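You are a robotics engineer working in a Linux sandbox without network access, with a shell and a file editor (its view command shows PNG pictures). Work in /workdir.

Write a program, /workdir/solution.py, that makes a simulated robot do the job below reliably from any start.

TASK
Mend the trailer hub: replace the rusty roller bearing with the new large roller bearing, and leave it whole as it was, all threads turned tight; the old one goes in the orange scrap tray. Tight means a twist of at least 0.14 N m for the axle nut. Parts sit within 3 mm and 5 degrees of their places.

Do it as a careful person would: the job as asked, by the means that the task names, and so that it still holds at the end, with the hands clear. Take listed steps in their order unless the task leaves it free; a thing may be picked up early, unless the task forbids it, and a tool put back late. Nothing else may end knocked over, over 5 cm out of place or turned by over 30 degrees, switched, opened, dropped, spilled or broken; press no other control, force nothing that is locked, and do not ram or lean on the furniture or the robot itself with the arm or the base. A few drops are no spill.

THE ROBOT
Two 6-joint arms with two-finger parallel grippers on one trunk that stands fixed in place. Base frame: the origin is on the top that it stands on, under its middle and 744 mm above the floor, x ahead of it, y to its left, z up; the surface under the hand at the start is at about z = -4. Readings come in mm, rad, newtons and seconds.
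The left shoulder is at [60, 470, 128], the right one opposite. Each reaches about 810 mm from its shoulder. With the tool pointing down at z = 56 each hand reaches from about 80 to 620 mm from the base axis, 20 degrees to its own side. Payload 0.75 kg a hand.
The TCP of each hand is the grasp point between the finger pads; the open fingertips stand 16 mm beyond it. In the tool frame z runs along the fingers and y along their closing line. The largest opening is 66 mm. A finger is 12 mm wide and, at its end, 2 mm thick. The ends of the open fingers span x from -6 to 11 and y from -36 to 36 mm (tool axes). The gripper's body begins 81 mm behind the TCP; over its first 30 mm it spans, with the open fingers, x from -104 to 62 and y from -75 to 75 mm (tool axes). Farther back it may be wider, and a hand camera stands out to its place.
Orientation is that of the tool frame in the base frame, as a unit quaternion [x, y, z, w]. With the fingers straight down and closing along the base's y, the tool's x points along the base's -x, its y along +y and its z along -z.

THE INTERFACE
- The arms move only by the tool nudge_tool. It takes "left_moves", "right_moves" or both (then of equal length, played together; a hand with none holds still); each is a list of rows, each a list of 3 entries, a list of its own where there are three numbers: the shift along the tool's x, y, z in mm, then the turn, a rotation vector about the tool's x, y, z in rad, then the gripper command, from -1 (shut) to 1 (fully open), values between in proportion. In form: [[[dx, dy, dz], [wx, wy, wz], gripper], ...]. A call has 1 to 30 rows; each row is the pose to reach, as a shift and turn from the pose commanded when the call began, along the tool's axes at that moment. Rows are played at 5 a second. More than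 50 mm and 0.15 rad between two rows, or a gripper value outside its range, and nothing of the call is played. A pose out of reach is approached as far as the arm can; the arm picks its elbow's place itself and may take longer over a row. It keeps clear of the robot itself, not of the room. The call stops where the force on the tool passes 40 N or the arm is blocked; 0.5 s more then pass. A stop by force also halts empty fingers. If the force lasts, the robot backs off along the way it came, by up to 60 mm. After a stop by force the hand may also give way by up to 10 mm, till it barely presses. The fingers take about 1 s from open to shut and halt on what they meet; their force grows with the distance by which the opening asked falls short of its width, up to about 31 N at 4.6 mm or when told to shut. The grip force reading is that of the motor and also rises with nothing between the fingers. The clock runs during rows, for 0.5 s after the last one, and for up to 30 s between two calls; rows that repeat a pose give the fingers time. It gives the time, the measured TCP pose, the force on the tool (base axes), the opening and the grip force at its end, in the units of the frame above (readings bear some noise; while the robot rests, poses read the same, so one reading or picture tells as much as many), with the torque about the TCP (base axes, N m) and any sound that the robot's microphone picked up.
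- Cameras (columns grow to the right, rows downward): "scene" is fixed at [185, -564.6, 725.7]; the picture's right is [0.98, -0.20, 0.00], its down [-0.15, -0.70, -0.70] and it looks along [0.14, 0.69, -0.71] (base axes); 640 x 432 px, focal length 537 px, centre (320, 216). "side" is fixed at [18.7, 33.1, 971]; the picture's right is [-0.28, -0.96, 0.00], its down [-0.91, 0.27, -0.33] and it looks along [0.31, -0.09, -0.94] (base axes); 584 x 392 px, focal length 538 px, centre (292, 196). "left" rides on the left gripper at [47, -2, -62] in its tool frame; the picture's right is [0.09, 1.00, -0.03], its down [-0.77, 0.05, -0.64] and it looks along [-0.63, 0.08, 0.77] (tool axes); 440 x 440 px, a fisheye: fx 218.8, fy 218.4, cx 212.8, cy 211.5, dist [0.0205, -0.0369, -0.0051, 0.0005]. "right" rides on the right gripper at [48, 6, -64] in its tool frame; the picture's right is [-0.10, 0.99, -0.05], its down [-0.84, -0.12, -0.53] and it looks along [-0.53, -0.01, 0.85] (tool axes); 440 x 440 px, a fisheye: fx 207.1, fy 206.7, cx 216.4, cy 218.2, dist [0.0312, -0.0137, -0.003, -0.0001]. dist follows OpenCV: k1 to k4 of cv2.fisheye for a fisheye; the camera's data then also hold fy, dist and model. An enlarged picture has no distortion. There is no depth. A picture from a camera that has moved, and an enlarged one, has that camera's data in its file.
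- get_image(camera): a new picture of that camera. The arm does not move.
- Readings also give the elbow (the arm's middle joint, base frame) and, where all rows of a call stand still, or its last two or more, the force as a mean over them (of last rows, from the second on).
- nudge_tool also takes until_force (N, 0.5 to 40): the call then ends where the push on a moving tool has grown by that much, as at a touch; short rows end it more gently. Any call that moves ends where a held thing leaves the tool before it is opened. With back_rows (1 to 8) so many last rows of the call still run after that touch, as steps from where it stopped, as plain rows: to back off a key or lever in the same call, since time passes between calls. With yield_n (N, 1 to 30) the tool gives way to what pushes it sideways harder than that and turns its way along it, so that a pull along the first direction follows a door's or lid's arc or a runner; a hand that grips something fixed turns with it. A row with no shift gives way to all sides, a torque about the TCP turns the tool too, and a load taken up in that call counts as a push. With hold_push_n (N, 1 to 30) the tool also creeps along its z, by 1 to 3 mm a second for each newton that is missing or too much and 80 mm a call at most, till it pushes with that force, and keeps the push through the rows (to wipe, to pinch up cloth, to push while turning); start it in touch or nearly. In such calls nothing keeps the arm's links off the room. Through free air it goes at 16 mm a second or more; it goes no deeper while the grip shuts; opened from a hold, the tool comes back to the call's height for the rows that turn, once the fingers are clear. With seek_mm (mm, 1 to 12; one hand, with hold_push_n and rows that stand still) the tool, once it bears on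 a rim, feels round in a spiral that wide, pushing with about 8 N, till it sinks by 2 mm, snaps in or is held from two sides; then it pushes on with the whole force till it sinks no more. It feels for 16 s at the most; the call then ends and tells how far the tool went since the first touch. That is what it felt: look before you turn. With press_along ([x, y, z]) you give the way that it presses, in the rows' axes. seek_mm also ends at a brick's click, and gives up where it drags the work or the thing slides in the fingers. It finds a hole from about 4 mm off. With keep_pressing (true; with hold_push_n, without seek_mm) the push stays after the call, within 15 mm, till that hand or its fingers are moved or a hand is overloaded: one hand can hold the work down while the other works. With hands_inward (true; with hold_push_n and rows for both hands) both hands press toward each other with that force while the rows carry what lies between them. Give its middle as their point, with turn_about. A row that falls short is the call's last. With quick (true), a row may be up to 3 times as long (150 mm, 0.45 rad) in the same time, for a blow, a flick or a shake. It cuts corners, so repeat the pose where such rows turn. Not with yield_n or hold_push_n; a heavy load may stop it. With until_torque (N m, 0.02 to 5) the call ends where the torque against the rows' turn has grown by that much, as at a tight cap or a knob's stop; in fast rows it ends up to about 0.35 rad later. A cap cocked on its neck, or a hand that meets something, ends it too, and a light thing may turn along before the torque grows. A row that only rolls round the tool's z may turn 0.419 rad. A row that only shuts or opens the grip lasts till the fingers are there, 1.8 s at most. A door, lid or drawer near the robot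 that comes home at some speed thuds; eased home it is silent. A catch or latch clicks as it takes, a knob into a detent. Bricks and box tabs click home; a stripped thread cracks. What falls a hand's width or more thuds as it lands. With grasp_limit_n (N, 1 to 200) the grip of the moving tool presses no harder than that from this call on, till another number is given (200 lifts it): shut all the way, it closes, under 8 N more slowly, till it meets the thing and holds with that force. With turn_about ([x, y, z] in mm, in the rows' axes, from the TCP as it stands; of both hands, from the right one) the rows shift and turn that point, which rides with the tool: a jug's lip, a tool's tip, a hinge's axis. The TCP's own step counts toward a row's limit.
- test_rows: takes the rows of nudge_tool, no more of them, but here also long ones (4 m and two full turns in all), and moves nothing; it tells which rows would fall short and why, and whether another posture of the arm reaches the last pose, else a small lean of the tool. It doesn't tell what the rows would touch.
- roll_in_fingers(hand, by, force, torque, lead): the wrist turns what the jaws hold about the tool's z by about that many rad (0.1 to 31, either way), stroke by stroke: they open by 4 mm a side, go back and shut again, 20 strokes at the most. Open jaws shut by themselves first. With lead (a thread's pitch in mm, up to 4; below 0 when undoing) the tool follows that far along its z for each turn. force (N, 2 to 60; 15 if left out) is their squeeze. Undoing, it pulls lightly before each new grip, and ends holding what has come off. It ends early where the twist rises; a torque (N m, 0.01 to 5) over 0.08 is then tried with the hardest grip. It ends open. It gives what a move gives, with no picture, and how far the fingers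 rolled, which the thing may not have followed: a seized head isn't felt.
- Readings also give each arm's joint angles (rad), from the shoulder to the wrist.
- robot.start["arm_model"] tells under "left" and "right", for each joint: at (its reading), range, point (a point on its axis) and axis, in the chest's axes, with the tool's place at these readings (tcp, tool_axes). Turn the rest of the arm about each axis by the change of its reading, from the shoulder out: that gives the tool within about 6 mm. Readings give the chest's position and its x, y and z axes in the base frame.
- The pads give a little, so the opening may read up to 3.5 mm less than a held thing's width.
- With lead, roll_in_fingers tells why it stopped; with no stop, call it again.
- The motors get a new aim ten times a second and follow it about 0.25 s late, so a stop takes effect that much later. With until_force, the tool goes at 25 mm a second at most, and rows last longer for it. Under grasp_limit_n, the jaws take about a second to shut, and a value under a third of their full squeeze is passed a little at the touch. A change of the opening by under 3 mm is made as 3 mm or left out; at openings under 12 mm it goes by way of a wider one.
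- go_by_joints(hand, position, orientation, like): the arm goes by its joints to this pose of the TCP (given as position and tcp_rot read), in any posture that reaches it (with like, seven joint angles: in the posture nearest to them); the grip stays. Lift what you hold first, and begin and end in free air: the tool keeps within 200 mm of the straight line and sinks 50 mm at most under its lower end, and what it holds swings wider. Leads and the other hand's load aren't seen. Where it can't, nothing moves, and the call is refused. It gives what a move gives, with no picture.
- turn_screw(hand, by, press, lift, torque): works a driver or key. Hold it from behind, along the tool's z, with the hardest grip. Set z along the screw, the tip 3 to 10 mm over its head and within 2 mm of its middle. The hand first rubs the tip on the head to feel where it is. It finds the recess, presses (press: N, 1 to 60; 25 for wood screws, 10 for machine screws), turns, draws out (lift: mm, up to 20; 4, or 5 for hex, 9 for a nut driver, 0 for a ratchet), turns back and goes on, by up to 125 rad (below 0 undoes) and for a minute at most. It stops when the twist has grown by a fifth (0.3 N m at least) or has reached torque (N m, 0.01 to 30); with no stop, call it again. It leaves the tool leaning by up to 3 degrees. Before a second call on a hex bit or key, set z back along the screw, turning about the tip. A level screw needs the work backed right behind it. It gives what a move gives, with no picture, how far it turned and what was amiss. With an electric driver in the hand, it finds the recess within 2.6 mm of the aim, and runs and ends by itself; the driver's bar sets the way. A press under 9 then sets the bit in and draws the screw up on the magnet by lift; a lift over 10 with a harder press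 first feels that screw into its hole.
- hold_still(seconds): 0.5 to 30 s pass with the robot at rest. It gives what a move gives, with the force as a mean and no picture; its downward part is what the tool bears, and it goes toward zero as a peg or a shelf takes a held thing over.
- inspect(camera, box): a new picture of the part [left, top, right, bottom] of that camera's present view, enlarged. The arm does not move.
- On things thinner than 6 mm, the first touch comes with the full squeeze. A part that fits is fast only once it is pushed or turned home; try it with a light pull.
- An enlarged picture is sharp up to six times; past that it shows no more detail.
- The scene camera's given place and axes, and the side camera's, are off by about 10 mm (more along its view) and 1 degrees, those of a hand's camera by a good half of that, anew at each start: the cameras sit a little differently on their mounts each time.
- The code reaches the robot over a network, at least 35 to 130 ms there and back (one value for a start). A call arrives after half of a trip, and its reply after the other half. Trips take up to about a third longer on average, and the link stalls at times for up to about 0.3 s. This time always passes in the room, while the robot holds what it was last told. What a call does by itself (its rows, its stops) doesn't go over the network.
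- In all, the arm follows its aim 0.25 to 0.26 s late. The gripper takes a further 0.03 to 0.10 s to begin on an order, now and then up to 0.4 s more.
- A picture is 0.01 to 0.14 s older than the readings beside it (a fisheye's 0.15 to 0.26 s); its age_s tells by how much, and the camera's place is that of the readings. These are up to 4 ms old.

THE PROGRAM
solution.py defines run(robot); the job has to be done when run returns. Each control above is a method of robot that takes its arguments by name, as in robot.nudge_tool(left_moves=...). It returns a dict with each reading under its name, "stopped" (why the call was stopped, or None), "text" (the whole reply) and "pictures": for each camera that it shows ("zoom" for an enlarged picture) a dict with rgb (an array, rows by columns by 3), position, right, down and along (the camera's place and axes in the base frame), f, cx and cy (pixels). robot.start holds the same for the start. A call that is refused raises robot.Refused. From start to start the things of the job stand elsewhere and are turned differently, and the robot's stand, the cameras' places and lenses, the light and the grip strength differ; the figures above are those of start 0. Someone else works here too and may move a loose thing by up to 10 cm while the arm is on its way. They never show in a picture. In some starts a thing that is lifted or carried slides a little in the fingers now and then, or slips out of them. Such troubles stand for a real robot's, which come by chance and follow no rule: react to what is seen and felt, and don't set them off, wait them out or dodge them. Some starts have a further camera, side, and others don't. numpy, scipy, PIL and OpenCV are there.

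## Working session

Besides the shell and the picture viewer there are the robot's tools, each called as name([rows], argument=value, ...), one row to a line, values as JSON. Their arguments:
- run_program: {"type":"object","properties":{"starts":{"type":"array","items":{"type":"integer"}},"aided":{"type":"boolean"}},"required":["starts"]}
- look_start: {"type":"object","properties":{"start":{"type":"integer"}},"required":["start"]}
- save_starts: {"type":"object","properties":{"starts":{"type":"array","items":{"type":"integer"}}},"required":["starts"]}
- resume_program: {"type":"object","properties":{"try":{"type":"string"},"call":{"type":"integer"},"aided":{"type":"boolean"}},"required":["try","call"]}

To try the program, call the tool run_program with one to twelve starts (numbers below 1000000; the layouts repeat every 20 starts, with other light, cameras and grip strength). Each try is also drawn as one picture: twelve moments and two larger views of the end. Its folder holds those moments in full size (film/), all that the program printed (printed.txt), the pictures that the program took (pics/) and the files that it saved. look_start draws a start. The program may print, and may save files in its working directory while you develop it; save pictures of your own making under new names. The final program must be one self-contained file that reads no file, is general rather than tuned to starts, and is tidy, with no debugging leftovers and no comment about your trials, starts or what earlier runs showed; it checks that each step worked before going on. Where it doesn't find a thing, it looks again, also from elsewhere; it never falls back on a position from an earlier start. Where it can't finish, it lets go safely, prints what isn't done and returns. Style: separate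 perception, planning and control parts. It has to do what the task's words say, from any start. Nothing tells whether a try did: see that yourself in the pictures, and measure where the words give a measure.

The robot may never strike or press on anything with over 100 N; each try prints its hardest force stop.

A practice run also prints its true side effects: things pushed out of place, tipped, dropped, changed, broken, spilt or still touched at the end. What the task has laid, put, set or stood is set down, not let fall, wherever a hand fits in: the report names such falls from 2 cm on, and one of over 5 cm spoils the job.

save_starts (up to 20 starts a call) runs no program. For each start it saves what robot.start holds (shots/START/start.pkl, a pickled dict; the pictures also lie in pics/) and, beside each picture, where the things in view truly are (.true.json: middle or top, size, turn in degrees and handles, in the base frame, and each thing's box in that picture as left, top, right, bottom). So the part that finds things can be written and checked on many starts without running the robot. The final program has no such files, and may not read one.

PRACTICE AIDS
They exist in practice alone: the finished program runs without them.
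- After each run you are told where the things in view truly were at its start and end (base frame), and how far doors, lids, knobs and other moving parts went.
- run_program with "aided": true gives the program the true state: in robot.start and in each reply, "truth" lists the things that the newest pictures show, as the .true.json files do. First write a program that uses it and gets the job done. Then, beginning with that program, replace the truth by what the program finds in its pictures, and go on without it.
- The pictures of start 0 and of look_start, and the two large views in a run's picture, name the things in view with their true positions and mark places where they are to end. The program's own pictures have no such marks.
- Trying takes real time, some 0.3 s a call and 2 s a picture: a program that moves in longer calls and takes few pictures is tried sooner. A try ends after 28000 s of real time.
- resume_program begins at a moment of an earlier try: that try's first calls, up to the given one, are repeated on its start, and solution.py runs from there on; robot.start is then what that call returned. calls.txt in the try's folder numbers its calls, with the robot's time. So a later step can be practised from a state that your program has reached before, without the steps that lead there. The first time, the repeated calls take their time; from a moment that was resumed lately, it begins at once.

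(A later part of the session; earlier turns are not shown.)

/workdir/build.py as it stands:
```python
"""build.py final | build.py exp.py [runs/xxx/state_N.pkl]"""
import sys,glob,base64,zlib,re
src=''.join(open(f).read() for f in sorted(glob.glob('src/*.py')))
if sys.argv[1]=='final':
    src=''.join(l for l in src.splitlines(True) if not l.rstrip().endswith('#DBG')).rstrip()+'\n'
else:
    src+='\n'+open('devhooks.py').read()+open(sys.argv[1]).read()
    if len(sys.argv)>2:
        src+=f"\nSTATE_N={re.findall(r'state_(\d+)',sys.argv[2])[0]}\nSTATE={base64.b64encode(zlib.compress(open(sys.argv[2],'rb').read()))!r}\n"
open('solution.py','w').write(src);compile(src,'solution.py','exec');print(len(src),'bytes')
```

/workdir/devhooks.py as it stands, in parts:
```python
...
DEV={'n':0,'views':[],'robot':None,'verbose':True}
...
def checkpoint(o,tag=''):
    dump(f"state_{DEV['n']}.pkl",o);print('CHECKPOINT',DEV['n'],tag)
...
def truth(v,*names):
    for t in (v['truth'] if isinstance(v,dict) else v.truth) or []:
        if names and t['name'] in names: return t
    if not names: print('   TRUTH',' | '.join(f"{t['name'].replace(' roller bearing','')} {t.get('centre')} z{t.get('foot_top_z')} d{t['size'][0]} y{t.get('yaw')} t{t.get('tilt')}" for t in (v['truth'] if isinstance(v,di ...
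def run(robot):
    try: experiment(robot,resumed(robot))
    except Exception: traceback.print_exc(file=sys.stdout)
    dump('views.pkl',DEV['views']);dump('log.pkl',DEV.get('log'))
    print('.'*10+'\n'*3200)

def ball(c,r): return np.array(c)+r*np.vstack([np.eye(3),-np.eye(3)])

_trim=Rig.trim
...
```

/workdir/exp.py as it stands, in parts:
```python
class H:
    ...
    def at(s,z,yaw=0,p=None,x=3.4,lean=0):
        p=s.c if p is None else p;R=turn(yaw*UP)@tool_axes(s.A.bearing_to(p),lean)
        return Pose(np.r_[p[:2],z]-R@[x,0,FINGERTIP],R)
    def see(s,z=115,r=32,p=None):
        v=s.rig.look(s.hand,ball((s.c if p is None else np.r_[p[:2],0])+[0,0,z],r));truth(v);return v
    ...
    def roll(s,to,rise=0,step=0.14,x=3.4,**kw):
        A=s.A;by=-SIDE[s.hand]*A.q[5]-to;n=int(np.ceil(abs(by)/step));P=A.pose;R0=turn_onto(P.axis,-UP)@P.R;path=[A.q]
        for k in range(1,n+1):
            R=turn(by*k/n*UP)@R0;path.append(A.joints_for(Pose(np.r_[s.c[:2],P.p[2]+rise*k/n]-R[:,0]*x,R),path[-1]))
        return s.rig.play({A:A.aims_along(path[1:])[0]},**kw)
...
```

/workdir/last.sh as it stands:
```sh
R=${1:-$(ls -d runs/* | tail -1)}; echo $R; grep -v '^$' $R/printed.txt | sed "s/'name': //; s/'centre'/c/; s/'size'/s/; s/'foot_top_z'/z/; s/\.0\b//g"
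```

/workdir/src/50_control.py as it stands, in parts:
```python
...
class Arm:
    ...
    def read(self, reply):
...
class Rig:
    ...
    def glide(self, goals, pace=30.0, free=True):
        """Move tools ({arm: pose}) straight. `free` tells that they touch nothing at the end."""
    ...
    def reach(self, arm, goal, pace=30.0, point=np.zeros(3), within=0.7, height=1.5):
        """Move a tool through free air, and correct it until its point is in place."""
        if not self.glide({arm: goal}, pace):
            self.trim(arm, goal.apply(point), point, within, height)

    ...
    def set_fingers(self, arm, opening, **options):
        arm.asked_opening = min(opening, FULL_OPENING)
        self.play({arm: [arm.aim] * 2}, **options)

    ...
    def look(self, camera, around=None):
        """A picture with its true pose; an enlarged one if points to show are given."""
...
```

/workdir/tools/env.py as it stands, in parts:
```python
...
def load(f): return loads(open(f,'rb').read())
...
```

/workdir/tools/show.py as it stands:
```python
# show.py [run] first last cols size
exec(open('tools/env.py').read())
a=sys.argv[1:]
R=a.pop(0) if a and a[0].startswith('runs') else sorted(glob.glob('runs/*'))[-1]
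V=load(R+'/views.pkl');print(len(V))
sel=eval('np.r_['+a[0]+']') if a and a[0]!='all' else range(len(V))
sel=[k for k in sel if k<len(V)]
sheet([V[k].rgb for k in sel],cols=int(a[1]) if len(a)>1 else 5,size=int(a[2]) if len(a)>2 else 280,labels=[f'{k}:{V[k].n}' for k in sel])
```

View /workdir/start0/pics/000_scene.png

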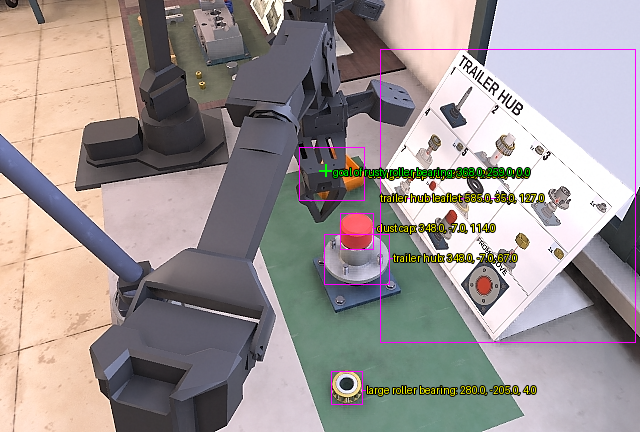

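View /workdir/start0/pics/000_right.png

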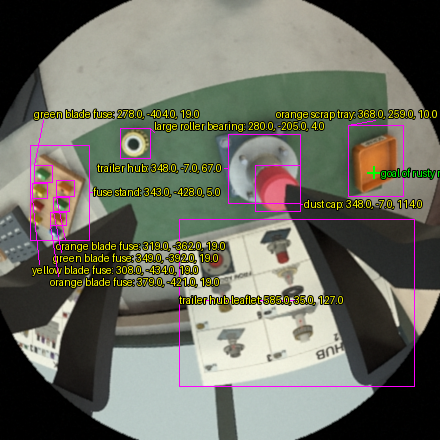

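```bash
cd /workdir && bash last.sh runs/016_start3 | tail -12 && python3 tools/show.py runs/016_start3 all 5 280; ls runs/016_start3 runs/020_start5; bash last.sh runs/020_start5 | tail -8
```

```text
  [162] 277.5 r nudge30 p=[333.4 -75.8 152.1] ax=[0.1 0.7] q6=-1.45 F=[ 2  3 -1] Tz=-0.05 w=49.2 g=32.7 
  [163] 280 r nudge9 p=[333.2 -76.1 153.3] ax=[0.1 0.6] q6=-2.70 F=[ 2  2 -2] Tz=0.03 w=49.2 g=32.9 
  [164] 281.6 r nudge5 p=[333.4 -75.9 160.4] ax=[0.  0.1] q6=-2.70 F=[-4 -7 -3] Tz=0.01 w=49.2 g=32.7 
   TRUTH large [226,-174,7] z[-1,16] d45 y-15 t0 | trailer hub [332,-76,71] z[43,99] d109 y-94 t0 | small [332,-76,101] z[92,110] d37 y-94 t0 | axle washer [332,-76,112] z[110,115] d40 y-92 t0 | dust cap [333,-75,140] z[121,159] d51 y-39 t3
CHECKPOINT 165 
  [166] 284.6 r nudge11 p=[333.  -75.  203.6] ax=[0.2 0.1] q6=-2.69 F=[-5 -8 -5] Tz=-0.03 w=49.2 g=33.2 
   TRUTH large [226,-174,7] z[-1,16] d45 y-15 t0 | trailer hub [332,-76,71] z[43,99] d109 y-94 t0 | axle washer [332,-76,112] z[110,115] d40 y-92 t0 | axle nut [332,-76,132] z[126,138] d27 y179 t0 | dust cap [332,-75,183] z[164,203] d51 y-39 t3
CHECKPOINT 167 
  [168] 286.4 l nudge5 p=[311.3  39.5  89.1] ax=[ 13.3 -46.3] q6=-2.22 F=[-2  2  1] Tz=0.1 w=66 g=0 
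   TRUTH large [226,-174,7] z[-1,16] d45 y-15 t0 | trailer hub [332,-76,71] z[43,99] d109 y-94 t0 | dust cap [332,-75,183] z[164,203] d51 y-39 t3
   TRUTH large [226,-174,7] z[-1,16] d45 y-15 t0 | trailer hub [332,-76,71] z[43,99] d109 y-94 t0 | small [332,-76,101] z[92,110] d37 y-94 t0 | axle washer [332,-76,112] z[110,115] d40 y-92 t0 | axle nut [332,-76,132] z[126,138] d27 y179 t0 | dust cap [332,-75,183] z[164,203] d51 y-39 t3
..........
9
runs/016_start3:
calls.txt
film
film.png
log.pkl
pics
printed.txt
solution.py
state_165.pkl
state_167.pkl
views.pkl

runs/020_start5:
calls.txt
film
film.png
log.pkl
pics
printed.txt
solution.py
state_127.pkl
views.pkl
   TRUTH large [241,-108,6] z[-2,15] d45 y22 t0 | trailer hub [341,-11,69] z[42,97] d108 y-87 t0 | dust cap [341,-11,116] z[99,133] d51 y-132 t0
  [204] 239.7 r nudge3 p=[348.1 -10.2 130. ] ax=[0. 0.] q6=0.85 F=[ -4 -11  -5] Tz=-0.06 w=48.7 g=30.4 
  [205] 240.9 r nudge3 p=[348.2 -10.  130.1] ax=[-0.1 -0.1] q6=0.85 F=[ 0 -4 -3] Tz=-0.09 w=48.4 g=30.3 
  [206] 242.1 r nudge3 p=[348.1 -10.2 130.1] ax=[-0.1 -0.2] q6=0.85 F=[ -3  -8 -12] Tz=-0.01 w=48.4 g=30.8 
  [207] 243.3 r nudge3 p=[349.5  -7.4 140.6] ax=[0.6 1. ] q6=0.85 F=[-2 -6 -6] Tz=0 w=48.4 g=29.9 {'heard': 'pop'}
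  [208] 245.3 r nudge7 p=[346.3 -10.1 176.3] ax=[-0.1 -0.2] q6=0.85 F=[ -6 -10  -4] Tz=0.01 w=48.4 g=30.3 
   TRUTH large [241,-108,6] z[-2,15] d45 y22 t0 | trailer hub [341,-11,69] z[42,97] d108 y-87 t0 | small [341,-11,99] z[90,108] d37 y-87 t0 | dust cap [339,-11,162] z[144,180] d51 y-130 t1
..........
```

View /workdir/view/a.png

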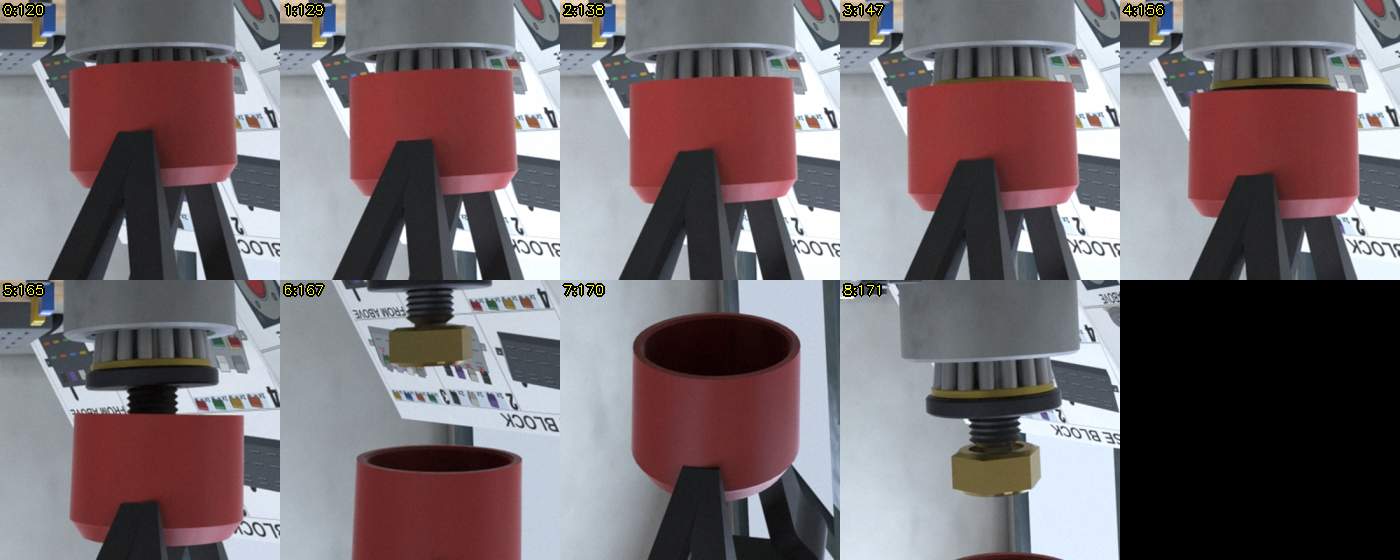

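```bash
cd /workdir && cat tools/ls_truth.py; python3 - <<'E'
import json,glob
for s in range(10):
    T={}
    for f in glob.glob(f'shots/{s}/pics/*.true.json'):
        d=json.load(open(f))
        for t in (d if isinstance(d,list) else d.get('things',d)):
            T[t['name']]=t
    print(s,' | '.join(f"{k} {t.get('centre')} {t.get('size')} y{t.get('yaw')}" for k,t in T.items() if 'blade' not in k and 'cap' not in k and 'small' not in k and 'axle' not in k).replace('.0',''))
E
```

```text
import json,glob,sys,pickle
for s in sys.argv[1:]:
    st=pickle.load(open(f'shots/{s}/start.pkl','rb'))
    T={}
    for f in glob.glob(f'shots/{s}/pics/*.true.json'):
        d=json.load(open(f))
        for t in (d if isinstance(d,list) else d['things']):
            T.setdefault(t['name'],t)
    print('== start',s,list(st['pictures']),'L',st['left_position'],'R',st['right_position'], 'scene',st['pictures']['scene']['position'], st['pictures']['scene']['rgb'].shape, 'side', st['pictures'].get('side',{}).get('position'), st['arm_model']['left']['point'][0], st['chest position'])
    for n,t in T.items():
        if any(k in n for k in('bearing','hub','cap','scrap tray','spindle','axle','washer')):
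            print('   ',n,t.get('centre',t.get('middle')),t.get('size'),t.get('yaw'),t.get('tilt'),t.get('foot_top_z'))
    print('    others:',[(n,t.get('centre')[:2] if t.get('centre') else None) for n,t in T.items() if not any(k in n for k in('bearing','hub','cap','scrap'))])
0 large roller bearing [280, -205, 4] [45, 45, 17] y168 | trailer hub [348, -7, 67] [108, 108, 55] y-84 | scrap None [107, 93] y-74 | orange scrap tray [368, 259, 10] [112, 99, 30] y-74 | trailer hub leaflet [585, 35, 127] [414, 190, 262] y-82 | fuse stand [343, -428, 5] [115, 172, 19] y-135
1 large roller bearing [334, -152, 4] [43, 43, 16] y0 | trailer hub [372, 106, 66] [105, 105, 53] y-97 | scrap None [109, 91] y-84 | orange scrap tray [409, 323, 10] [115, 97, 28] y-84 | trailer hub leaflet [591, 67, 125] [408, 187, 258] y-96 | fuse stand [251, -327, 6] [122, 182, 20] y-110
2 large roller bearing [308, -179, 6] [43, 43, 16] y-121 | trailer hub [326, -60, 67] [103, 103, 52] y-85 | scrap None [113, 87] y-116 | orange scrap tray [371, 103, 13] [119, 93, 28] y-116 | trailer hub leaflet [575, -111, 123] [395, 181, 250] y-83
3 large roller bearing [226, -174, 7] [45, 45, 17] y-15 | trailer hub [332, -76, 71] [109, 109, 55] y-94 | scrap None [108, 93] y-109 | orange scrap tray [312, 167, 13] [113, 99, 28] y-109 | trailer hub leaflet [511, -171, 124] [396, 182, 250] y-88 | fuse stand [272, -496, 9] [122, 182, 20] y-90
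4 large roller bearing [408, -185, 8] [43, 43, 16] y11 | trailer hub [332, 28, 68] [104, 104, 53] y-91 | scrap None [106, 88] y-91 | orange scrap tray [380, 231, 15] [112, 93, 30] y-91 | trailer hub leaflet [550, -51, 130] [411, 188, 260] y-89 | fuse stand [309, -355, 10] [126, 189, 21] y-107
5 large roller bearing [241, -108, 6] [45, 45, 17] y22 | trailer hub [341, -11, 69] [108, 108, 55] y-87 | scrap None [114, 89] y-55 | orange scrap tray [327, 224, 12] [119, 95, 28] y-55 | trailer hub leaflet [576, 71, 121] [389, 178, 246] y-80 | fuse stand [292, -425, 7] [113, 170, 19] y-132
6 large roller bearing [417, -128, 6] [42, 42, 16] y87 | trailer hub [369, 106, 65] [102, 102, 52] y-97 | scrap None [114, 90] y-112 | orange scrap tray [349, 326, 12] [120, 95, 28] y-112 | trailer hub leaflet [622, 126, 127] [410, 188, 259] y-98 | fuse stand [248, -333, 8] [120, 181, 20] y-93
7 large roller bearing [245, -210, 5] [43, 43, 16] y31 | trailer hub [329, -68, 66] [104, 104, 53] y-88 | scrap None [107, 88] y-68 | orange scrap tray [300, 138, 12] [113, 94, 30] y-68 | trailer hub leaflet [530, -129, 127] [412, 189, 260] y-89 | fuse stand [290, -542, 7] [116, 173, 19] y-84
8 large roller bearing [224, -212, 7] [43, 43, 16] y179 | trailer hub [293, -76, 68] [104, 104, 53] y-89 | scrap None [107, 91] y-79 | orange scrap tray [295, 209, 13] [112, 97, 30] y-79 | trailer hub leaflet [520, 11, 128] [411, 189, 260] y-88 | fuse stand [341, -544, 8] [117, 176, 20] y-86
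9 large roller bearing [278, -151, 5] [43, 43, 16] y171 | trailer hub [333, 20, 66] [105, 105, 53] y-90 | scrap None [107, 89] y-112 | orange scrap tray [297, 215, 12] [112, 95, 30] y-112 | trailer hub leaflet [535, -73, 128] [415, 190, 262] y-87 | fuse stand [263, -415, 6] [118, 176, 20] y-70
```

View /workdir/runs/016_start3/film.png

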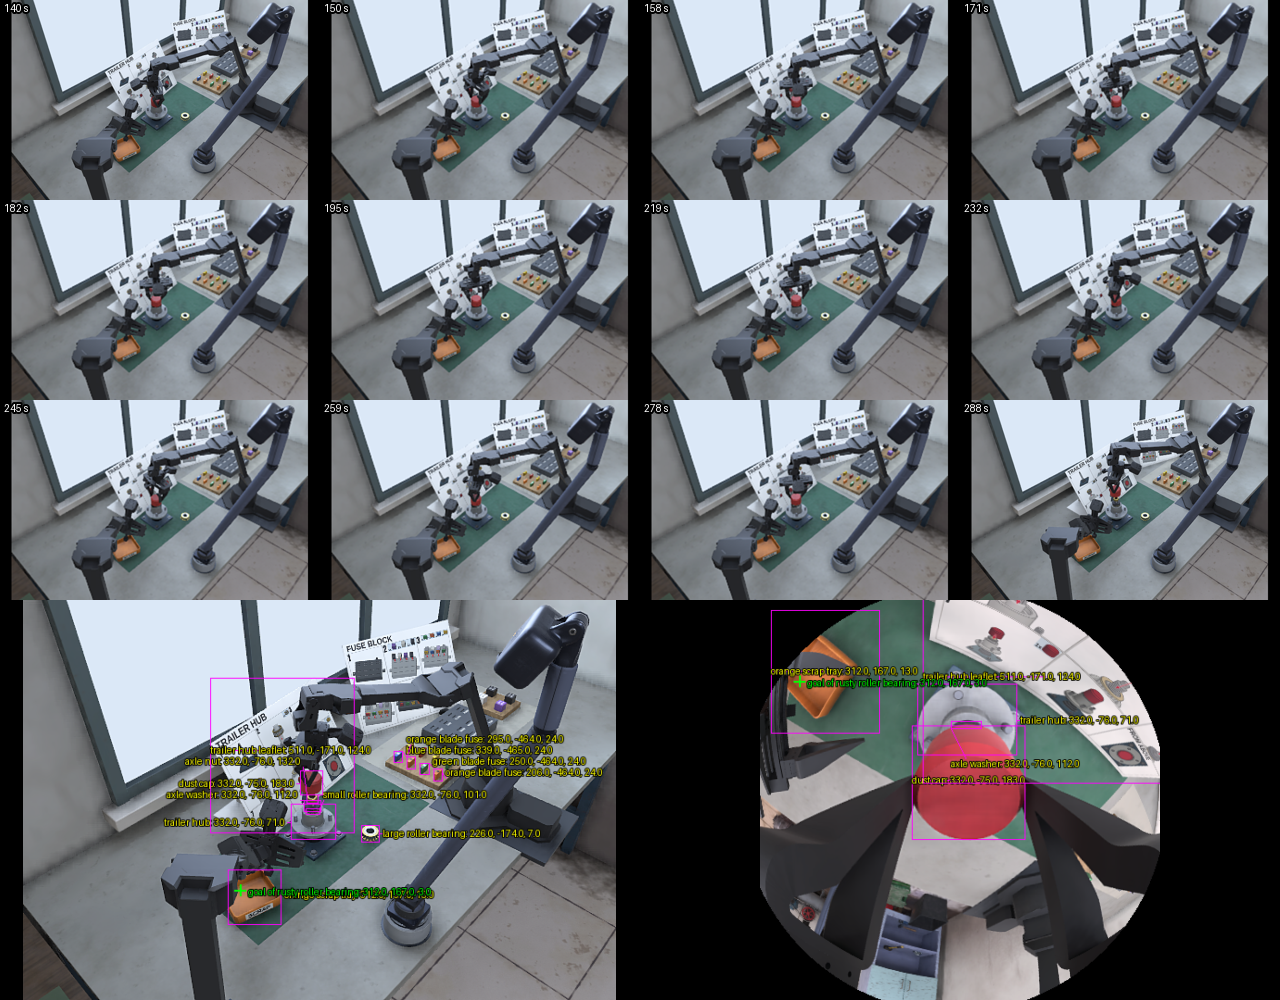

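```bash
cd /workdir && cat exph.py - > exp.py <<'E'
def experiment(robot,rig):
    h=H(rig,'right',[333.2,-76.6,0]);A=h.A;T=-3
    def side(z=110,r=60): v=rig.look('left',ball(h.c+[0,0,z],r));truth(v)
    h.roll(0)
    P=[320,-210];rig.glide({A:h.at(187,0,P)});rig.reach(A,h.at(40,0,P));rig.glide({A:h.at(20,0,P)},4,False);h.see(20,50,P)
    rig.set_fingers(A,66);rig.glide({A:h.at(150,0,P)});rig.set_fingers(A,45)
    rig.reach(A,h.at(150));h.see();rig.reach(A,h.at(125),6);h.see();rig.set_fingers(A,0);h.see();side()
    rig.glide({A:h.at(160)},5);h.see(150,50);side()
    P=[250,-260];rig.glide({A:h.at(160,0,P)});rig.reach(A,h.at(15,0,P));rig.glide({A:h.at(-3,0,P)},4,False);h.see(5,40,P)
    rig.set_fingers(A,45);rig.glide({A:h.at(150,0,P)});rig.set_fingers(A,66)
    rig.reach(A,h.at(150));h.see(90,65);h.see(120,28);checkpoint(rig)
    rig.reach(A,h.at(82),8);h.see(90,60);rig.set_fingers(A,0);side(90)
    for z in (92,110,140,180):
        rig.glide({A:h.at(z)},5,False);side(z-20,70)
    h.see(150,70);checkpoint(rig)
E
python3 build.py exp.py runs/016_start3/state_167.pkl
```

```text
44005 bytes
```

resume_program(try="016_start3", call=167, aided=true)

```text
start 3: the program ran to its end; ended at 370 s after 72 calls; force stops 0; side effects: hb hub is still touched; picture: runs/024_start3/film.png
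truly, at the start (base frame, mm): large roller bearing middle [226.0, -174.0, 7.0], turned -15.0 degrees; trailer hub middle [332.0, -76.0, 71.0], turned -94.0 degrees; dust cap middle [332.0, -76.0, 118.0], turned -94.0 degrees; scrap top [312.0, 167.0, 3.0], turned -109.0 degrees; orange scrap tray middle [312.0, 167.0, 13.0], turned -109.0 degrees; trailer hub leaflet middle [511.0, -171.0, 124.0], turned -88.0 degrees; orange blade fuse middle [295.0, -464.0, 24.0], turned -90.0 degrees; green blade fuse middle [250.0, -464.0, 24.0], turned -90.0 degrees; blue blade fuse middle [339.0, -465.0, 24.0], turned -90.0 degrees; orange blade fuse middle [206.0, -464.0, 24.0], turned -90.0 degrees; fuse stand middle [272.0, -496.0, 9.0], turned -90.0 degrees; red blade fuse middle [294.0, -527.0, 24.0], turned -90.0 degrees; yellow blade fuse middle [250.0, -527.0, 24.0], turned -90.0 degrees; yellow blade fuse middle [339.0, -527.0, 24.0], turned -90.0 degrees; green blade fuse middle [205.0, -527.0, 24.0], turned -90.0 degrees
truly, at the end (base frame, mm): large roller bearing middle [226.0, -174.0, 7.0], turned -15.0 degrees; trailer hub middle [331.0, -77.0, 162.0], turned -93.0 degrees; small roller bearing middle [332.0, -76.0, 192.0], turned -93.0 degrees; axle washer middle [332.0, -75.0, 203.0], turned -92.0 degrees; axle nut middle [248.0, -258.0, 5.0], turned 167.0 degrees; dust cap middle [319.0, -205.0, 16.0], turned 154.0 degrees; rusty roller bearing middle [332.0, -76.0, 47.0], turned -94.0 degrees; scrap top [312.0, 167.0, 3.0], turned -109.0 degrees; orange scrap tray middle [312.0, 167.0, 13.0], turned -109.0 degrees; trailer hub leaflet middle [511.0, -171.0, 124.0], turned -88.0 degrees; blue blade fuse middle [339.0, -465.0, 24.0], turned -90.0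 degrees; orange blade fuse middle [295.0, -464.0, 24.0], turned -90.0 degrees; green blade fuse middle [250.0, -464.0, 24.0], turned -90.0 degrees; orange blade fuse middle [206.0, -464.0, 24.0], turned -90.0 degrees
```

```bash
cd /workdir && bash last.sh && python3 tools/show.py all 6 240
```

```text
runs/024_start3
  [168] 289.4 r nudge20 p=[335.5 -74.4 201.6] ax=[-0.2 -0.2] q6=-0.01 F=[-3 -3 -2] Tz=0.01 w=49.2 g=33.3 
  [169] 291.5 r nudge7 p=[ 321.8 -207.3  206. ] ax=[0.  0.2] q6=0.01 F=[4 5 1] Tz=-0.04 w=49.2 g=33.1 
  [170] 293.5 r nudge7 p=[ 323.2 -207.5   56.6] ax=[-0.2 -0.2] q6=0.02 F=[1 2 2] Tz=-0.03 w=49.2 g=33.2 
     trim 7 miss [ 0.5 -0.1 -1. ]
  [178] 301.5 r nudge7 p=[ 323.1 -205.7   38.8] ax=[0.1 0.2] q6=0.01 F=[0 0 6] Tz=0 w=49.2 g=33.6 
   TRUTH large [226,-174,7] z[-1,16] d45 y-15 t0 | trailer hub [332,-76,71] z[43,99] d109 y-94 t0 | dust cap [320,-204,17] z[-1,36] d51 y156 t2
  [181] 304.1 r nudge2 p=[ 322.3 -206.5   36.7] ax=[-0.   0.1] q6=0.01 F=[2 1 2] Tz=-0.02 w=66 g=0.1 
  [182] 306.1 r nudge7 p=[ 322.3 -208.3  167.6] ax=[0.1 0.3] q6=0.02 F=[-1  0 -3] Tz=0.02 w=66 g=0 
  [183] 307.4 r nudge2 p=[ 322.6 -208.8  167.9] ax=[0.2 0.1] q6=0.02 F=[-1 -1 -3] Tz=0.01 w=45.1 g=0.1 
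  [184] 309.4 r nudge7 p=[335.6 -73.6 166. ] ax=[-0.1  0.2] q6=0.01 F=[-4 -7 -3] Tz=0.01 w=45.1 g=0.1 
   TRUTH large [226,-174,7] z[-1,16] d45 y-15 t0 | trailer hub [332,-76,71] z[43,99] d109 y-94 t0 | small [332,-76,101] z[92,110] d37 y-94 t0 | axle washer [332,-76,112] z[110,115] d40 y-92 t0 | axle nut [332,-76,132] z[126,138] d27 y179 t0 | dust cap [319,-205,16] z[-1,34] d51 y154 t0
  [187] 312.8 r nudge7 p=[334.4 -72.7 145.7] ax=[0.  0.2] q6=0.02 F=[4 7 2] Tz=-0.02 w=45.1 g=0.1 
     trim 6 miss [0.3 0.6 0. ]
   TRUTH large [226,-174,7] z[-1,16] d45 y-15 t0 | trailer hub [332,-76,71] z[43,99] d109 y-94 t0 | small [332,-76,101] z[92,110] d37 y-94 t0 | axle washer [332,-76,112] z[110,115] d40 y-92 t0 | axle nut [332,-76,132] z[126,138] d27 y179 t0 | dust cap [319,-205,16] z[-1,34] d51 y154 t0
  [196] 320.7 r nudge2 p=[335.6 -73.5 141.8] ax=[0.2 0.3] q6=0.02 F=[2 2 0] Tz=0.04 w=22.6 g=32.3 
   TRUTH large [226,-174,7] z[-1,16] d45 y-15 t0 | trailer hub [332,-76,71] z[43,99] d109 y-94 t0 | small [332,-76,101] z[92,110] d37 y-94 t0 | axle washer [332,-76,112] z[110,115] d40 y-92 t0 | axle nut [332,-76,132] z[126,138] d27 y174 t0 | dust cap [319,-205,16] z[-1,34] d51 y154 t0
   TRUTH large [226,-174,7] z[-1,16] d45 y-15 t0 | trailer hub [332,-76,71] z[43,99] d109 y-94 t0 | small [332,-76,101] z[92,110] d37 y-94 t0 | axle washer [332,-76,112] z[110,115] d40 y-92 t0 | axle nut [332,-76,132] z[126,138] d27 y174 t0 | dust cap [319,-205,16] z[-1,34] d51 y154 t0
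  [200] 324.6 r nudge9 p=[335.1 -73.5 174.5] ax=[0.  0.1] q6=0.01 F=[-5 -7 -3] Tz=0.03 w=22.6 g=33.2 
   TRUTH large [226,-174,7] z[-1,16] d45 y-15 t0 | trailer hub [332,-76,71] z[43,99] d109 y-94 t0 | small [332,-76,101] z[92,110] d37 y-94 t0 | axle washer [332,-76,112] z[110,115] d40 y-92 t0 | axle nut [331,-76,165] z[159,171] d27 y175 t0 | dust cap [319,-205,16] z[-1,34] d51 y154 t0
   TRUTH large [226,-174,7] z[-1,16] d45 y-15 t0 | trailer hub [332,-76,71] z[43,99] d109 y-94 t0 | small [332,-76,101] z[92,110] d37 y-94 t0 | axle washer [332,-76,112] z[110,115] d40 y-92 t0 | axle nut [331,-76,165] z[159,171] d27 y175 t0 | dust cap [319,-205,16] z[-1,34] d51 y154 t0
  [204] 328.5 r nudge9 p=[ 252.8 -255.   176.5] ax=[-0.  0.] q6=0.01 F=[3 5 2] Tz=-0.04 w=22.6 g=33 
  [205] 330.5 r nudge7 p=[ 252.7 -257.5   30.5] ax=[0.1 0. ] q6=0.02 F=[0 1 3] Tz=0 w=22.6 g=33 
  [206] 332.6 r nudge7 p=[ 252.8 -258.2   16.4] ax=[-0.1  0.1] q6=0.01 F=[-1  0 16] Tz=-0.06 w=22.6 g=32.8 
   TRUTH large [226,-174,7] z[-1,16] d45 y-15 t0 | trailer hub [332,-76,71] z[43,99] d109 y-94 t0 | axle nut [248,-258,5] z[-1,11] d27 y167 t0 | dust cap [319,-205,16] z[-1,34] d51 y154 t0
  [209] 335.4 r nudge2 p=[ 247.  -252.6   15.8] ax=[-0.6  0.8] q6=0.02 F=[-8  7 17] Tz=-0.09 w=42.7 g=0.2 
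  [210] 337.7 r nudge8 p=[ 252.3 -256.4  166.7] ax=[-0.1  0.3] q6=0.01 F=[ 0  0 -4] Tz=0.01 w=44.6 g=0.1 
  [211] 338.9 r nudge2 p=[ 252.4 -257.5  167.1] ax=[ 0. -0.] q6=0.01 F=[-1  0 -3] Tz=0 w=65.5 g=0.1 
  [212] 341.4 r nudge9 p=[333.2 -75.  165.8] ax=[-0.2 -0.1] q6=0.01 F=[-4 -7 -3] Tz=0.02 w=65.5 g=0 
     trim 2 miss [ 0.2  0.1 -0.4]
   TRUTH large [226,-174,7] z[-1,16] d45 y-15 t0 | trailer hub [332,-76,71] z[43,99] d109 y-94 t0 | small [332,-76,101] z[92,110] d37 y-94 t0 | axle washer [332,-76,112] z[110,115] d40 y-92 t0 | dust cap [319,-205,16] z[-1,34] d51 y154 t0
   TRUTH large [226,-174,7] z[-1,16] d45 y-15 t0 | trailer hub [332,-76,71] z[43,99] d109 y-94 t0 | small [332,-76,101] z[92,110] d37 y-94 t0 | axle washer [332,-76,112] z[110,115] d40 y-92 t0 | dust cap [319,-205,16] z[-1,34] d51 y154 t0
CHECKPOINT 217 
  [218] 347.4 r nudge11 p=[336.2 -74.6  97.3] ax=[-0.2 -0.1] q6=0.02 F=[1 2 3] Tz=-0.01 w=65.5 g=0 
     trim 3 miss [-0.5 -0.3 -0.9]
   TRUTH large [226,-174,7] z[-1,16] d45 y-15 t0 | trailer hub [332,-76,71] z[43,99] d109 y-94 t0 | small [332,-76,101] z[92,110] d37 y-94 t0 | axle washer [332,-76,112] z[110,115] d40 y-92 t0 | dust cap [319,-205,16] z[-1,34] d51 y154 t0
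  [224] 353.1 r nudge2 p=[335.  -74.3  97.6] ax=[-0.4 -0.5] q6=0.02 F=[-4 -5  0] Tz=0.02 w=52.3 g=33 
   TRUTH large [226,-174,7] z[-1,16] d45 y-15 t0 | trailer hub [331,-76,71] z[43,99] d109 y-93 t0 | small [332,-76,101] z[92,110] d37 y-93 t0 | axle washer [332,-75,112] z[110,115] d40 y-92 t0 | axle nut [248,-258,5] z[-1,11] d27 y167 t0 | dust cap [319,-205,16] z[-1,34] d51 y154 t0
  [227] 356.2 r nudge5 p=[334.2 -74.5 102.5] ax=[-0.7 -0.9] q6=0.01 F=[-1 -1 -9] Tz=0.02 w=52.3 g=33.1 
   TRUTH large [226,-174,7] z[-1,16] d45 y-15 t0 | trailer hub [331,-77,77] z[48,105] d109 y-93 t0 | small [332,-76,106] z[97,115] d37 y-93 t0 | axle washer [332,-75,117] z[115,120] d40 y-92 t0 | axle nut [248,-258,5] z[-1,11] d27 y167 t0 | dust cap [319,-205,16] z[-1,34] d51 y154 t0 | rusty [332,-76,47] z[39,55] d45 y-94 t0
  [230] 359.6 r nudge7 p=[334.9 -74.3 118.3] ax=[-0.7 -1.1] q6=0.01 F=[ -1  -1 -10] Tz=0.06 w=52.3 g=32.5 
   TRUTH large [226,-174,7] z[-1,16] d45 y-15 t0 | trailer hub [331,-77,93] z[64,121] d109 y-93 t1 | small [332,-76,122] z[113,131] d37 y-93 t1 | axle washer [332,-75,134] z[131,136] d40 y-92 t1 | axle nut [248,-258,5] z[-1,11] d27 y167 t0 | dust cap [319,-205,16] z[-1,34] d51 y154 t0 | rusty [332,-76,47] z[39,55] d45 y-94 t0
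  [233] 363.8 r nudge10 p=[334.7 -73.8 147.9] ax=[-0.8 -1. ] q6=0.01 F=[  0   1 -10] Tz=0.06 w=52.3 g=33.7 
   TRUTH large [226,-174,7] z[-1,16] d45 y-15 t0 | trailer hub [331,-76,122] z[94,150] d109 y-93 t1 | small [332,-76,152] z[143,161] d37 y-93 t1 | axle washer [332,-75,163] z[160,166] d40 y-92 t1 | axle nut [248,-258,5] z[-1,11] d27 y167 t0 | dust cap [319,-205,16] z[-1,34] d51 y154 t0 | rusty [332,-76,47] z[39,55] d45 y-94 t0
  [236] 368.2 r nudge12 p=[334.3 -73.2 188.3] ax=[-0.7 -1. ] q6=0.01 F=[ 1  0 -9] Tz=0.02 w=52.3 g=32.6 
   TRUTH large [226,-174,7] z[-1,16] d45 y-15 t0 | trailer hub [331,-77,162] z[134,190] d109 y-93 t1 | small [332,-76,192] z[183,201] d37 y-93 t1 | axle washer [332,-75,203] z[201,206] d40 y-92 t1 | dust cap [319,-205,16] z[-1,34] d51 y154 t0
   TRUTH large [226,-174,7] z[-1,16] d45 y-15 t0 | trailer hub [331,-77,162] z[134,190] d109 y-93 t1 | small [332,-76,192] z[183,201] d37 y-93 t1 | axle washer [332,-75,203] z[201,206] d40 y-92 t1 | dust cap [319,-205,16] z[-1,34] d51 y154 t0
CHECKPOINT 239 
..........
17
```

View /workdir/view/a.png

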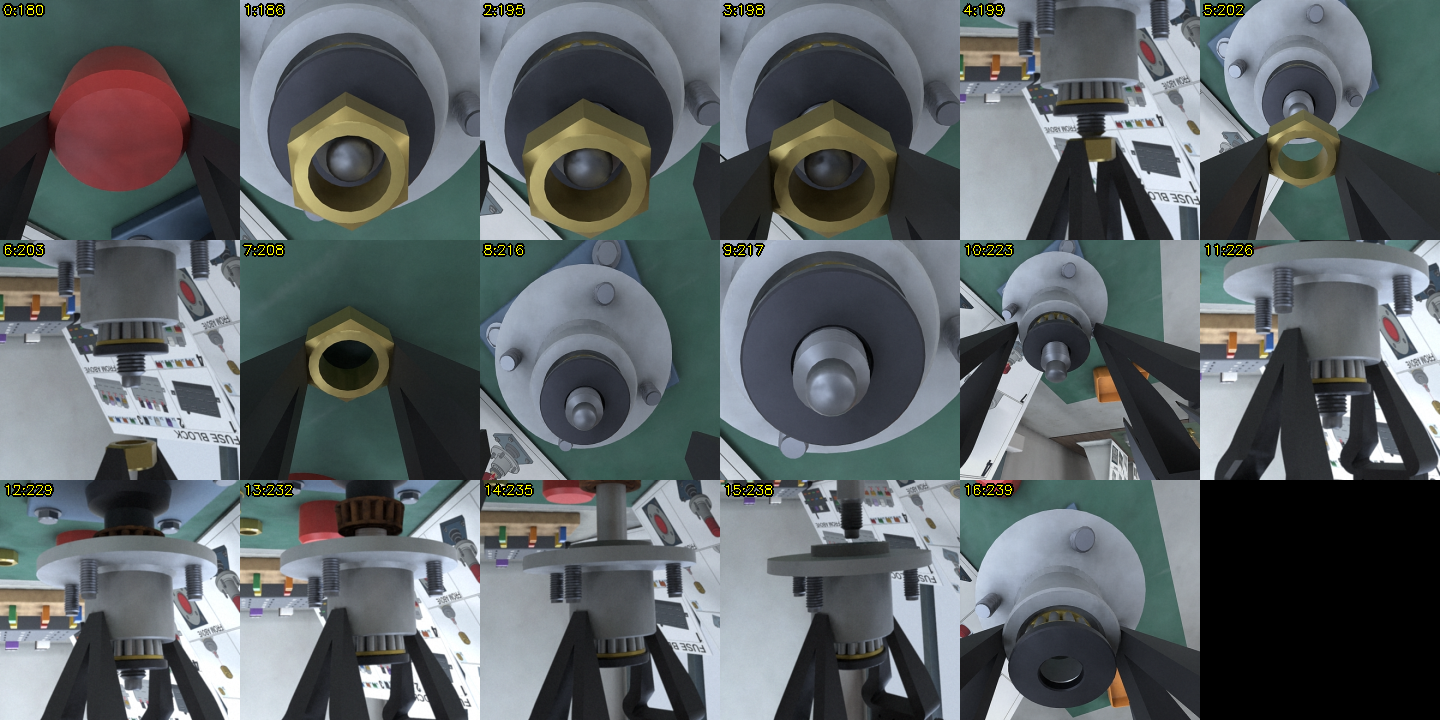

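```bash
cd /workdir && python3 - <<'E'
import re
s=open('devhooks.py').read()
a=s.index("    if not names: print('   TRUTH'");b=s.index("def run(robot):")
s=s[:a]+'''    if not names:
        out=[]
        for t in (v['truth'] if isinstance(v,dict) else v.truth) or []:
            if any(k in t['name'] for k in('fuse','leaflet','scrap')): continue
            line=f"{t['name'].replace(' roller bearing','').split()[-1]} {t.get('centre')[:2]} z{t.get('foot_top_z')} y{t.get('yaw')} t{t.get('tilt')}".replace('.0','').replace(', ',',')
            if DEV.setdefault('said',{}).get(t['name'])!=line: out.append(line)
            DEV['said'][t['name']]=line
        if out: print('   TRUTH',' | '.join(out))
'''+s[b:]
open('devhooks.py','w').write(s)
E
cat exph.py - > exp.py <<'E'
def experiment(robot,rig):
    h=H(rig,'right',[333.2,-76.6,0]);A=h.A;T=-3;L=rig.arms['left']
    def side(z=110,r=60): v=rig.look('left',ball(h.c+[0,0,z],r));truth(v)
    rig.glide({A:h.at(235)},15);side(190,65)
    P=[190,-60];rig.glide({A:h.at(200,0,P)},20);rig.reach(A,h.at(55,0,P),15);rig.glide({A:h.at(36,0,P)},4,False);h.see(30,70,P)
    rig.set_fingers(A,66);rig.glide({A:h.at(150,0,P)});h.see(30,70,P)
    side(75,70);side(115,24);side(45,30)
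    rig.reach(A,h.at(150));h.see(70,65);h.see(120,20);h.see(45,30);checkpoint(rig)
    rig.reach(A,h.at(60),15);h.see(45,30);rig.reach(A,h.at(40),5);h.see(45,30);side(70,80);rig.set_fingers(A,0);h.see(45,30);side(45,35)
    for z in (50,80,150):
        rig.glide({A:h.at(z)},5,False);side(z,40)
    h.see(150,40);checkpoint(rig)
E
python3 build.py exp.py runs/024_start3/state_239.pkl
```

```text
44025 bytes
```

resume_program(try="024_start3", call=239, aided=true)

```text
start 3: the program ran to its end; ended at 429 s after 60 calls; force stops 0; side effects: hb rusty is still touched; picture: runs/025_start3/film.png
truly, at the start (base frame, mm): large roller bearing middle [226.0, -174.0, 7.0], turned -15.0 degrees; trailer hub middle [332.0, -76.0, 71.0], turned -94.0 degrees; dust cap middle [332.0, -76.0, 118.0], turned -94.0 degrees; scrap top [312.0, 167.0, 3.0], turned -109.0 degrees; orange scrap tray middle [312.0, 167.0, 13.0], turned -109.0 degrees; trailer hub leaflet middle [511.0, -171.0, 124.0], turned -88.0 degrees; orange blade fuse middle [295.0, -464.0, 24.0], turned -90.0 degrees; green blade fuse middle [250.0, -464.0, 24.0], turned -90.0 degrees; blue blade fuse middle [339.0, -465.0, 24.0], turned -90.0 degrees; orange blade fuse middle [206.0, -464.0, 24.0], turned -90.0 degrees; fuse stand middle [272.0, -496.0, 9.0], turned -90.0 degrees; red blade fuse middle [294.0, -527.0, 24.0], turned -90.0 degrees; yellow blade fuse middle [250.0, -527.0, 24.0], turned -90.0 degrees; yellow blade fuse middle [339.0, -527.0, 24.0], turned -90.0 degrees; green blade fuse middle [205.0, -527.0, 24.0], turned -90.0 degrees
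truly, at the end (base frame, mm): large roller bearing middle [226.0, -174.0, 7.0], turned -15.0 degrees; trailer hub middle [189.0, -58.0, 27.0], turned -76.0 degrees; small roller bearing middle [190.0, -58.0, 56.0], turned -76.0 degrees; axle washer middle [190.0, -57.0, 68.0], turned -75.0 degrees; axle nut middle [248.0, -258.0, 5.0], turned 167.0 degrees; dust cap middle [321.0, -204.0, 16.0], turned 153.0 degrees; rusty roller bearing middle [331.0, -78.0, 162.0], turned -92.0 degrees; scrap top [312.0, 167.0, 3.0], turned -109.0 degrees; orange scrap tray middle [312.0, 167.0, 13.0], turned -109.0 degrees; trailer hub leaflet middle [511.0, -171.0, 124.0], turned -88.0 degrees; blue blade fuse middle [339.0, -465.0, 24.0], turned -90.0 degrees; orange blade fuse middle [295.0, -464.0, 24.0], turned -90.0 degrees; green blade fuse middle [250.0, -464.0, 24.0], turned -90.0 degrees; orange blade fuse middle [206.0, -464.0, 24.0], turned -90.0 degrees
```

```bash
cd /workdir && bash last.sh && python3 tools/show.py all 6 260
```

```text
runs/025_start3
  [240] 371.9 r nudge7 p=[335.5 -73.1 244.3] ax=[-0.6 -1. ] q6=0.01 F=[ -7  -9 -12] Tz=0.03 w=52.3 g=33.4 
   TRUTH large [226,-174] z[-1,16] y-15 t0 | hub [331,-77] z[190,247] y-93 t1 | small [333,-76] z[239,257] y-93 t1 | washer [333,-76] z[256,262] y-92 t1 | nut [248,-258] z[-1,11] y167 t0 | cap [321,-204] z[-1,34] y153 t0
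  [243] 376 r nudge10 p=[190.7 -56.4 208.7] ax=[-0.5 -1. ] q6=0.01 F=[ 3  9 -3] Tz=-0.01 w=52.3 g=33.1 
  [244] 379 r nudge12 p=[189.2 -57.   69. ] ax=[ 0.  -0.3] q6=0.01 F=[ 0  1 -3] Tz=-0.01 w=52.3 g=32.8 
     trim 3 miss [-0.1 -0.6 -1.3]
  [248] 383.7 r nudge7 p=[191.4 -57.8  52.6] ax=[-0.2 -0.5] q6=0.00 F=[-1  0  6] Tz=-0.02 w=52.3 g=33.1 
   TRUTH hub [189,-58] z[-1,54] y-76 t0 | small [190,-58] z[47,65] y-76 t0 | washer [190,-57] z[65,70] y-75 t0 | rusty [332,-76] z[39,55] y-94 t0
  [251] 386.3 r nudge2 p=[191.5 -57.3  51. ] ax=[-0.2 -0.2] q6=0.00 F=[1 3 1] Tz=-0.02 w=66 g=0.1 
  [252] 388.2 r nudge6 p=[190.4 -56.7 170.7] ax=[0.1 0.7] q6=0.00 F=[-1 -1 -4] Tz=0.03 w=66 g=0.1 
  [258] 392 r nudge7 p=[334.6 -74.  170.4] ax=[0.3 0.4] q6=0.01 F=[-5 -7 -4] Tz=0.05 w=66 g=0 
     trim 1 miss [0.3 0.2 0.8]
CHECKPOINT 263 
  [264] 397 r nudge9 p=[335.4 -73.8  78.3] ax=[-0.1  0.2] q6=0.01 F=[1 2 2] Tz=-0.01 w=66 g=0.1 
     trim 1 miss [-0.3 -0.4  0. ]
  [268] 401 r nudge6 p=[334.8 -72.9  57.4] ax=[0.1 0.2] q6=0.01 F=[2 0 3] Tz=0 w=66 g=0 
     trim 14 miss [-1.2  0.7 -0.5]
  [286] 415.8 r nudge2 p=[336.5 -74.2  56.3] ax=[-0.3  0.5] q6=0.01 F=[-5  1  4] Tz=0.04 w=44.2 g=32.7 
   TRUTH rusty [332,-76] z[39,55] y-93 t0
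  [290] 418.9 r nudge5 p=[335.9 -73.8  68. ] ax=[ 0.2 -0. ] q6=0.01 F=[ 1 -3 -5] Tz=0.02 w=44.2 g=32.1 
   TRUTH rusty [332,-76] z[51,68] y-92 t1
  [293] 422.5 r nudge8 p=[336.  -73.1  98.9] ax=[ 0.3 -0.2] q6=0.01 F=[-2 -4 -5] Tz=0.02 w=44.2 g=32.5 
   TRUTH rusty [332,-76] z[81,99] y-93 t1
  [296] 427.7 r nudge16 p=[335.6 -74.6 170.3] ax=[0.4 0. ] q6=0.01 F=[-2 -2 -5] Tz=-0.03 w=44.2 g=32.7 
   TRUTH rusty [331,-78] z[153,171] y-92 t1
CHECKPOINT 299 
..........
18
```

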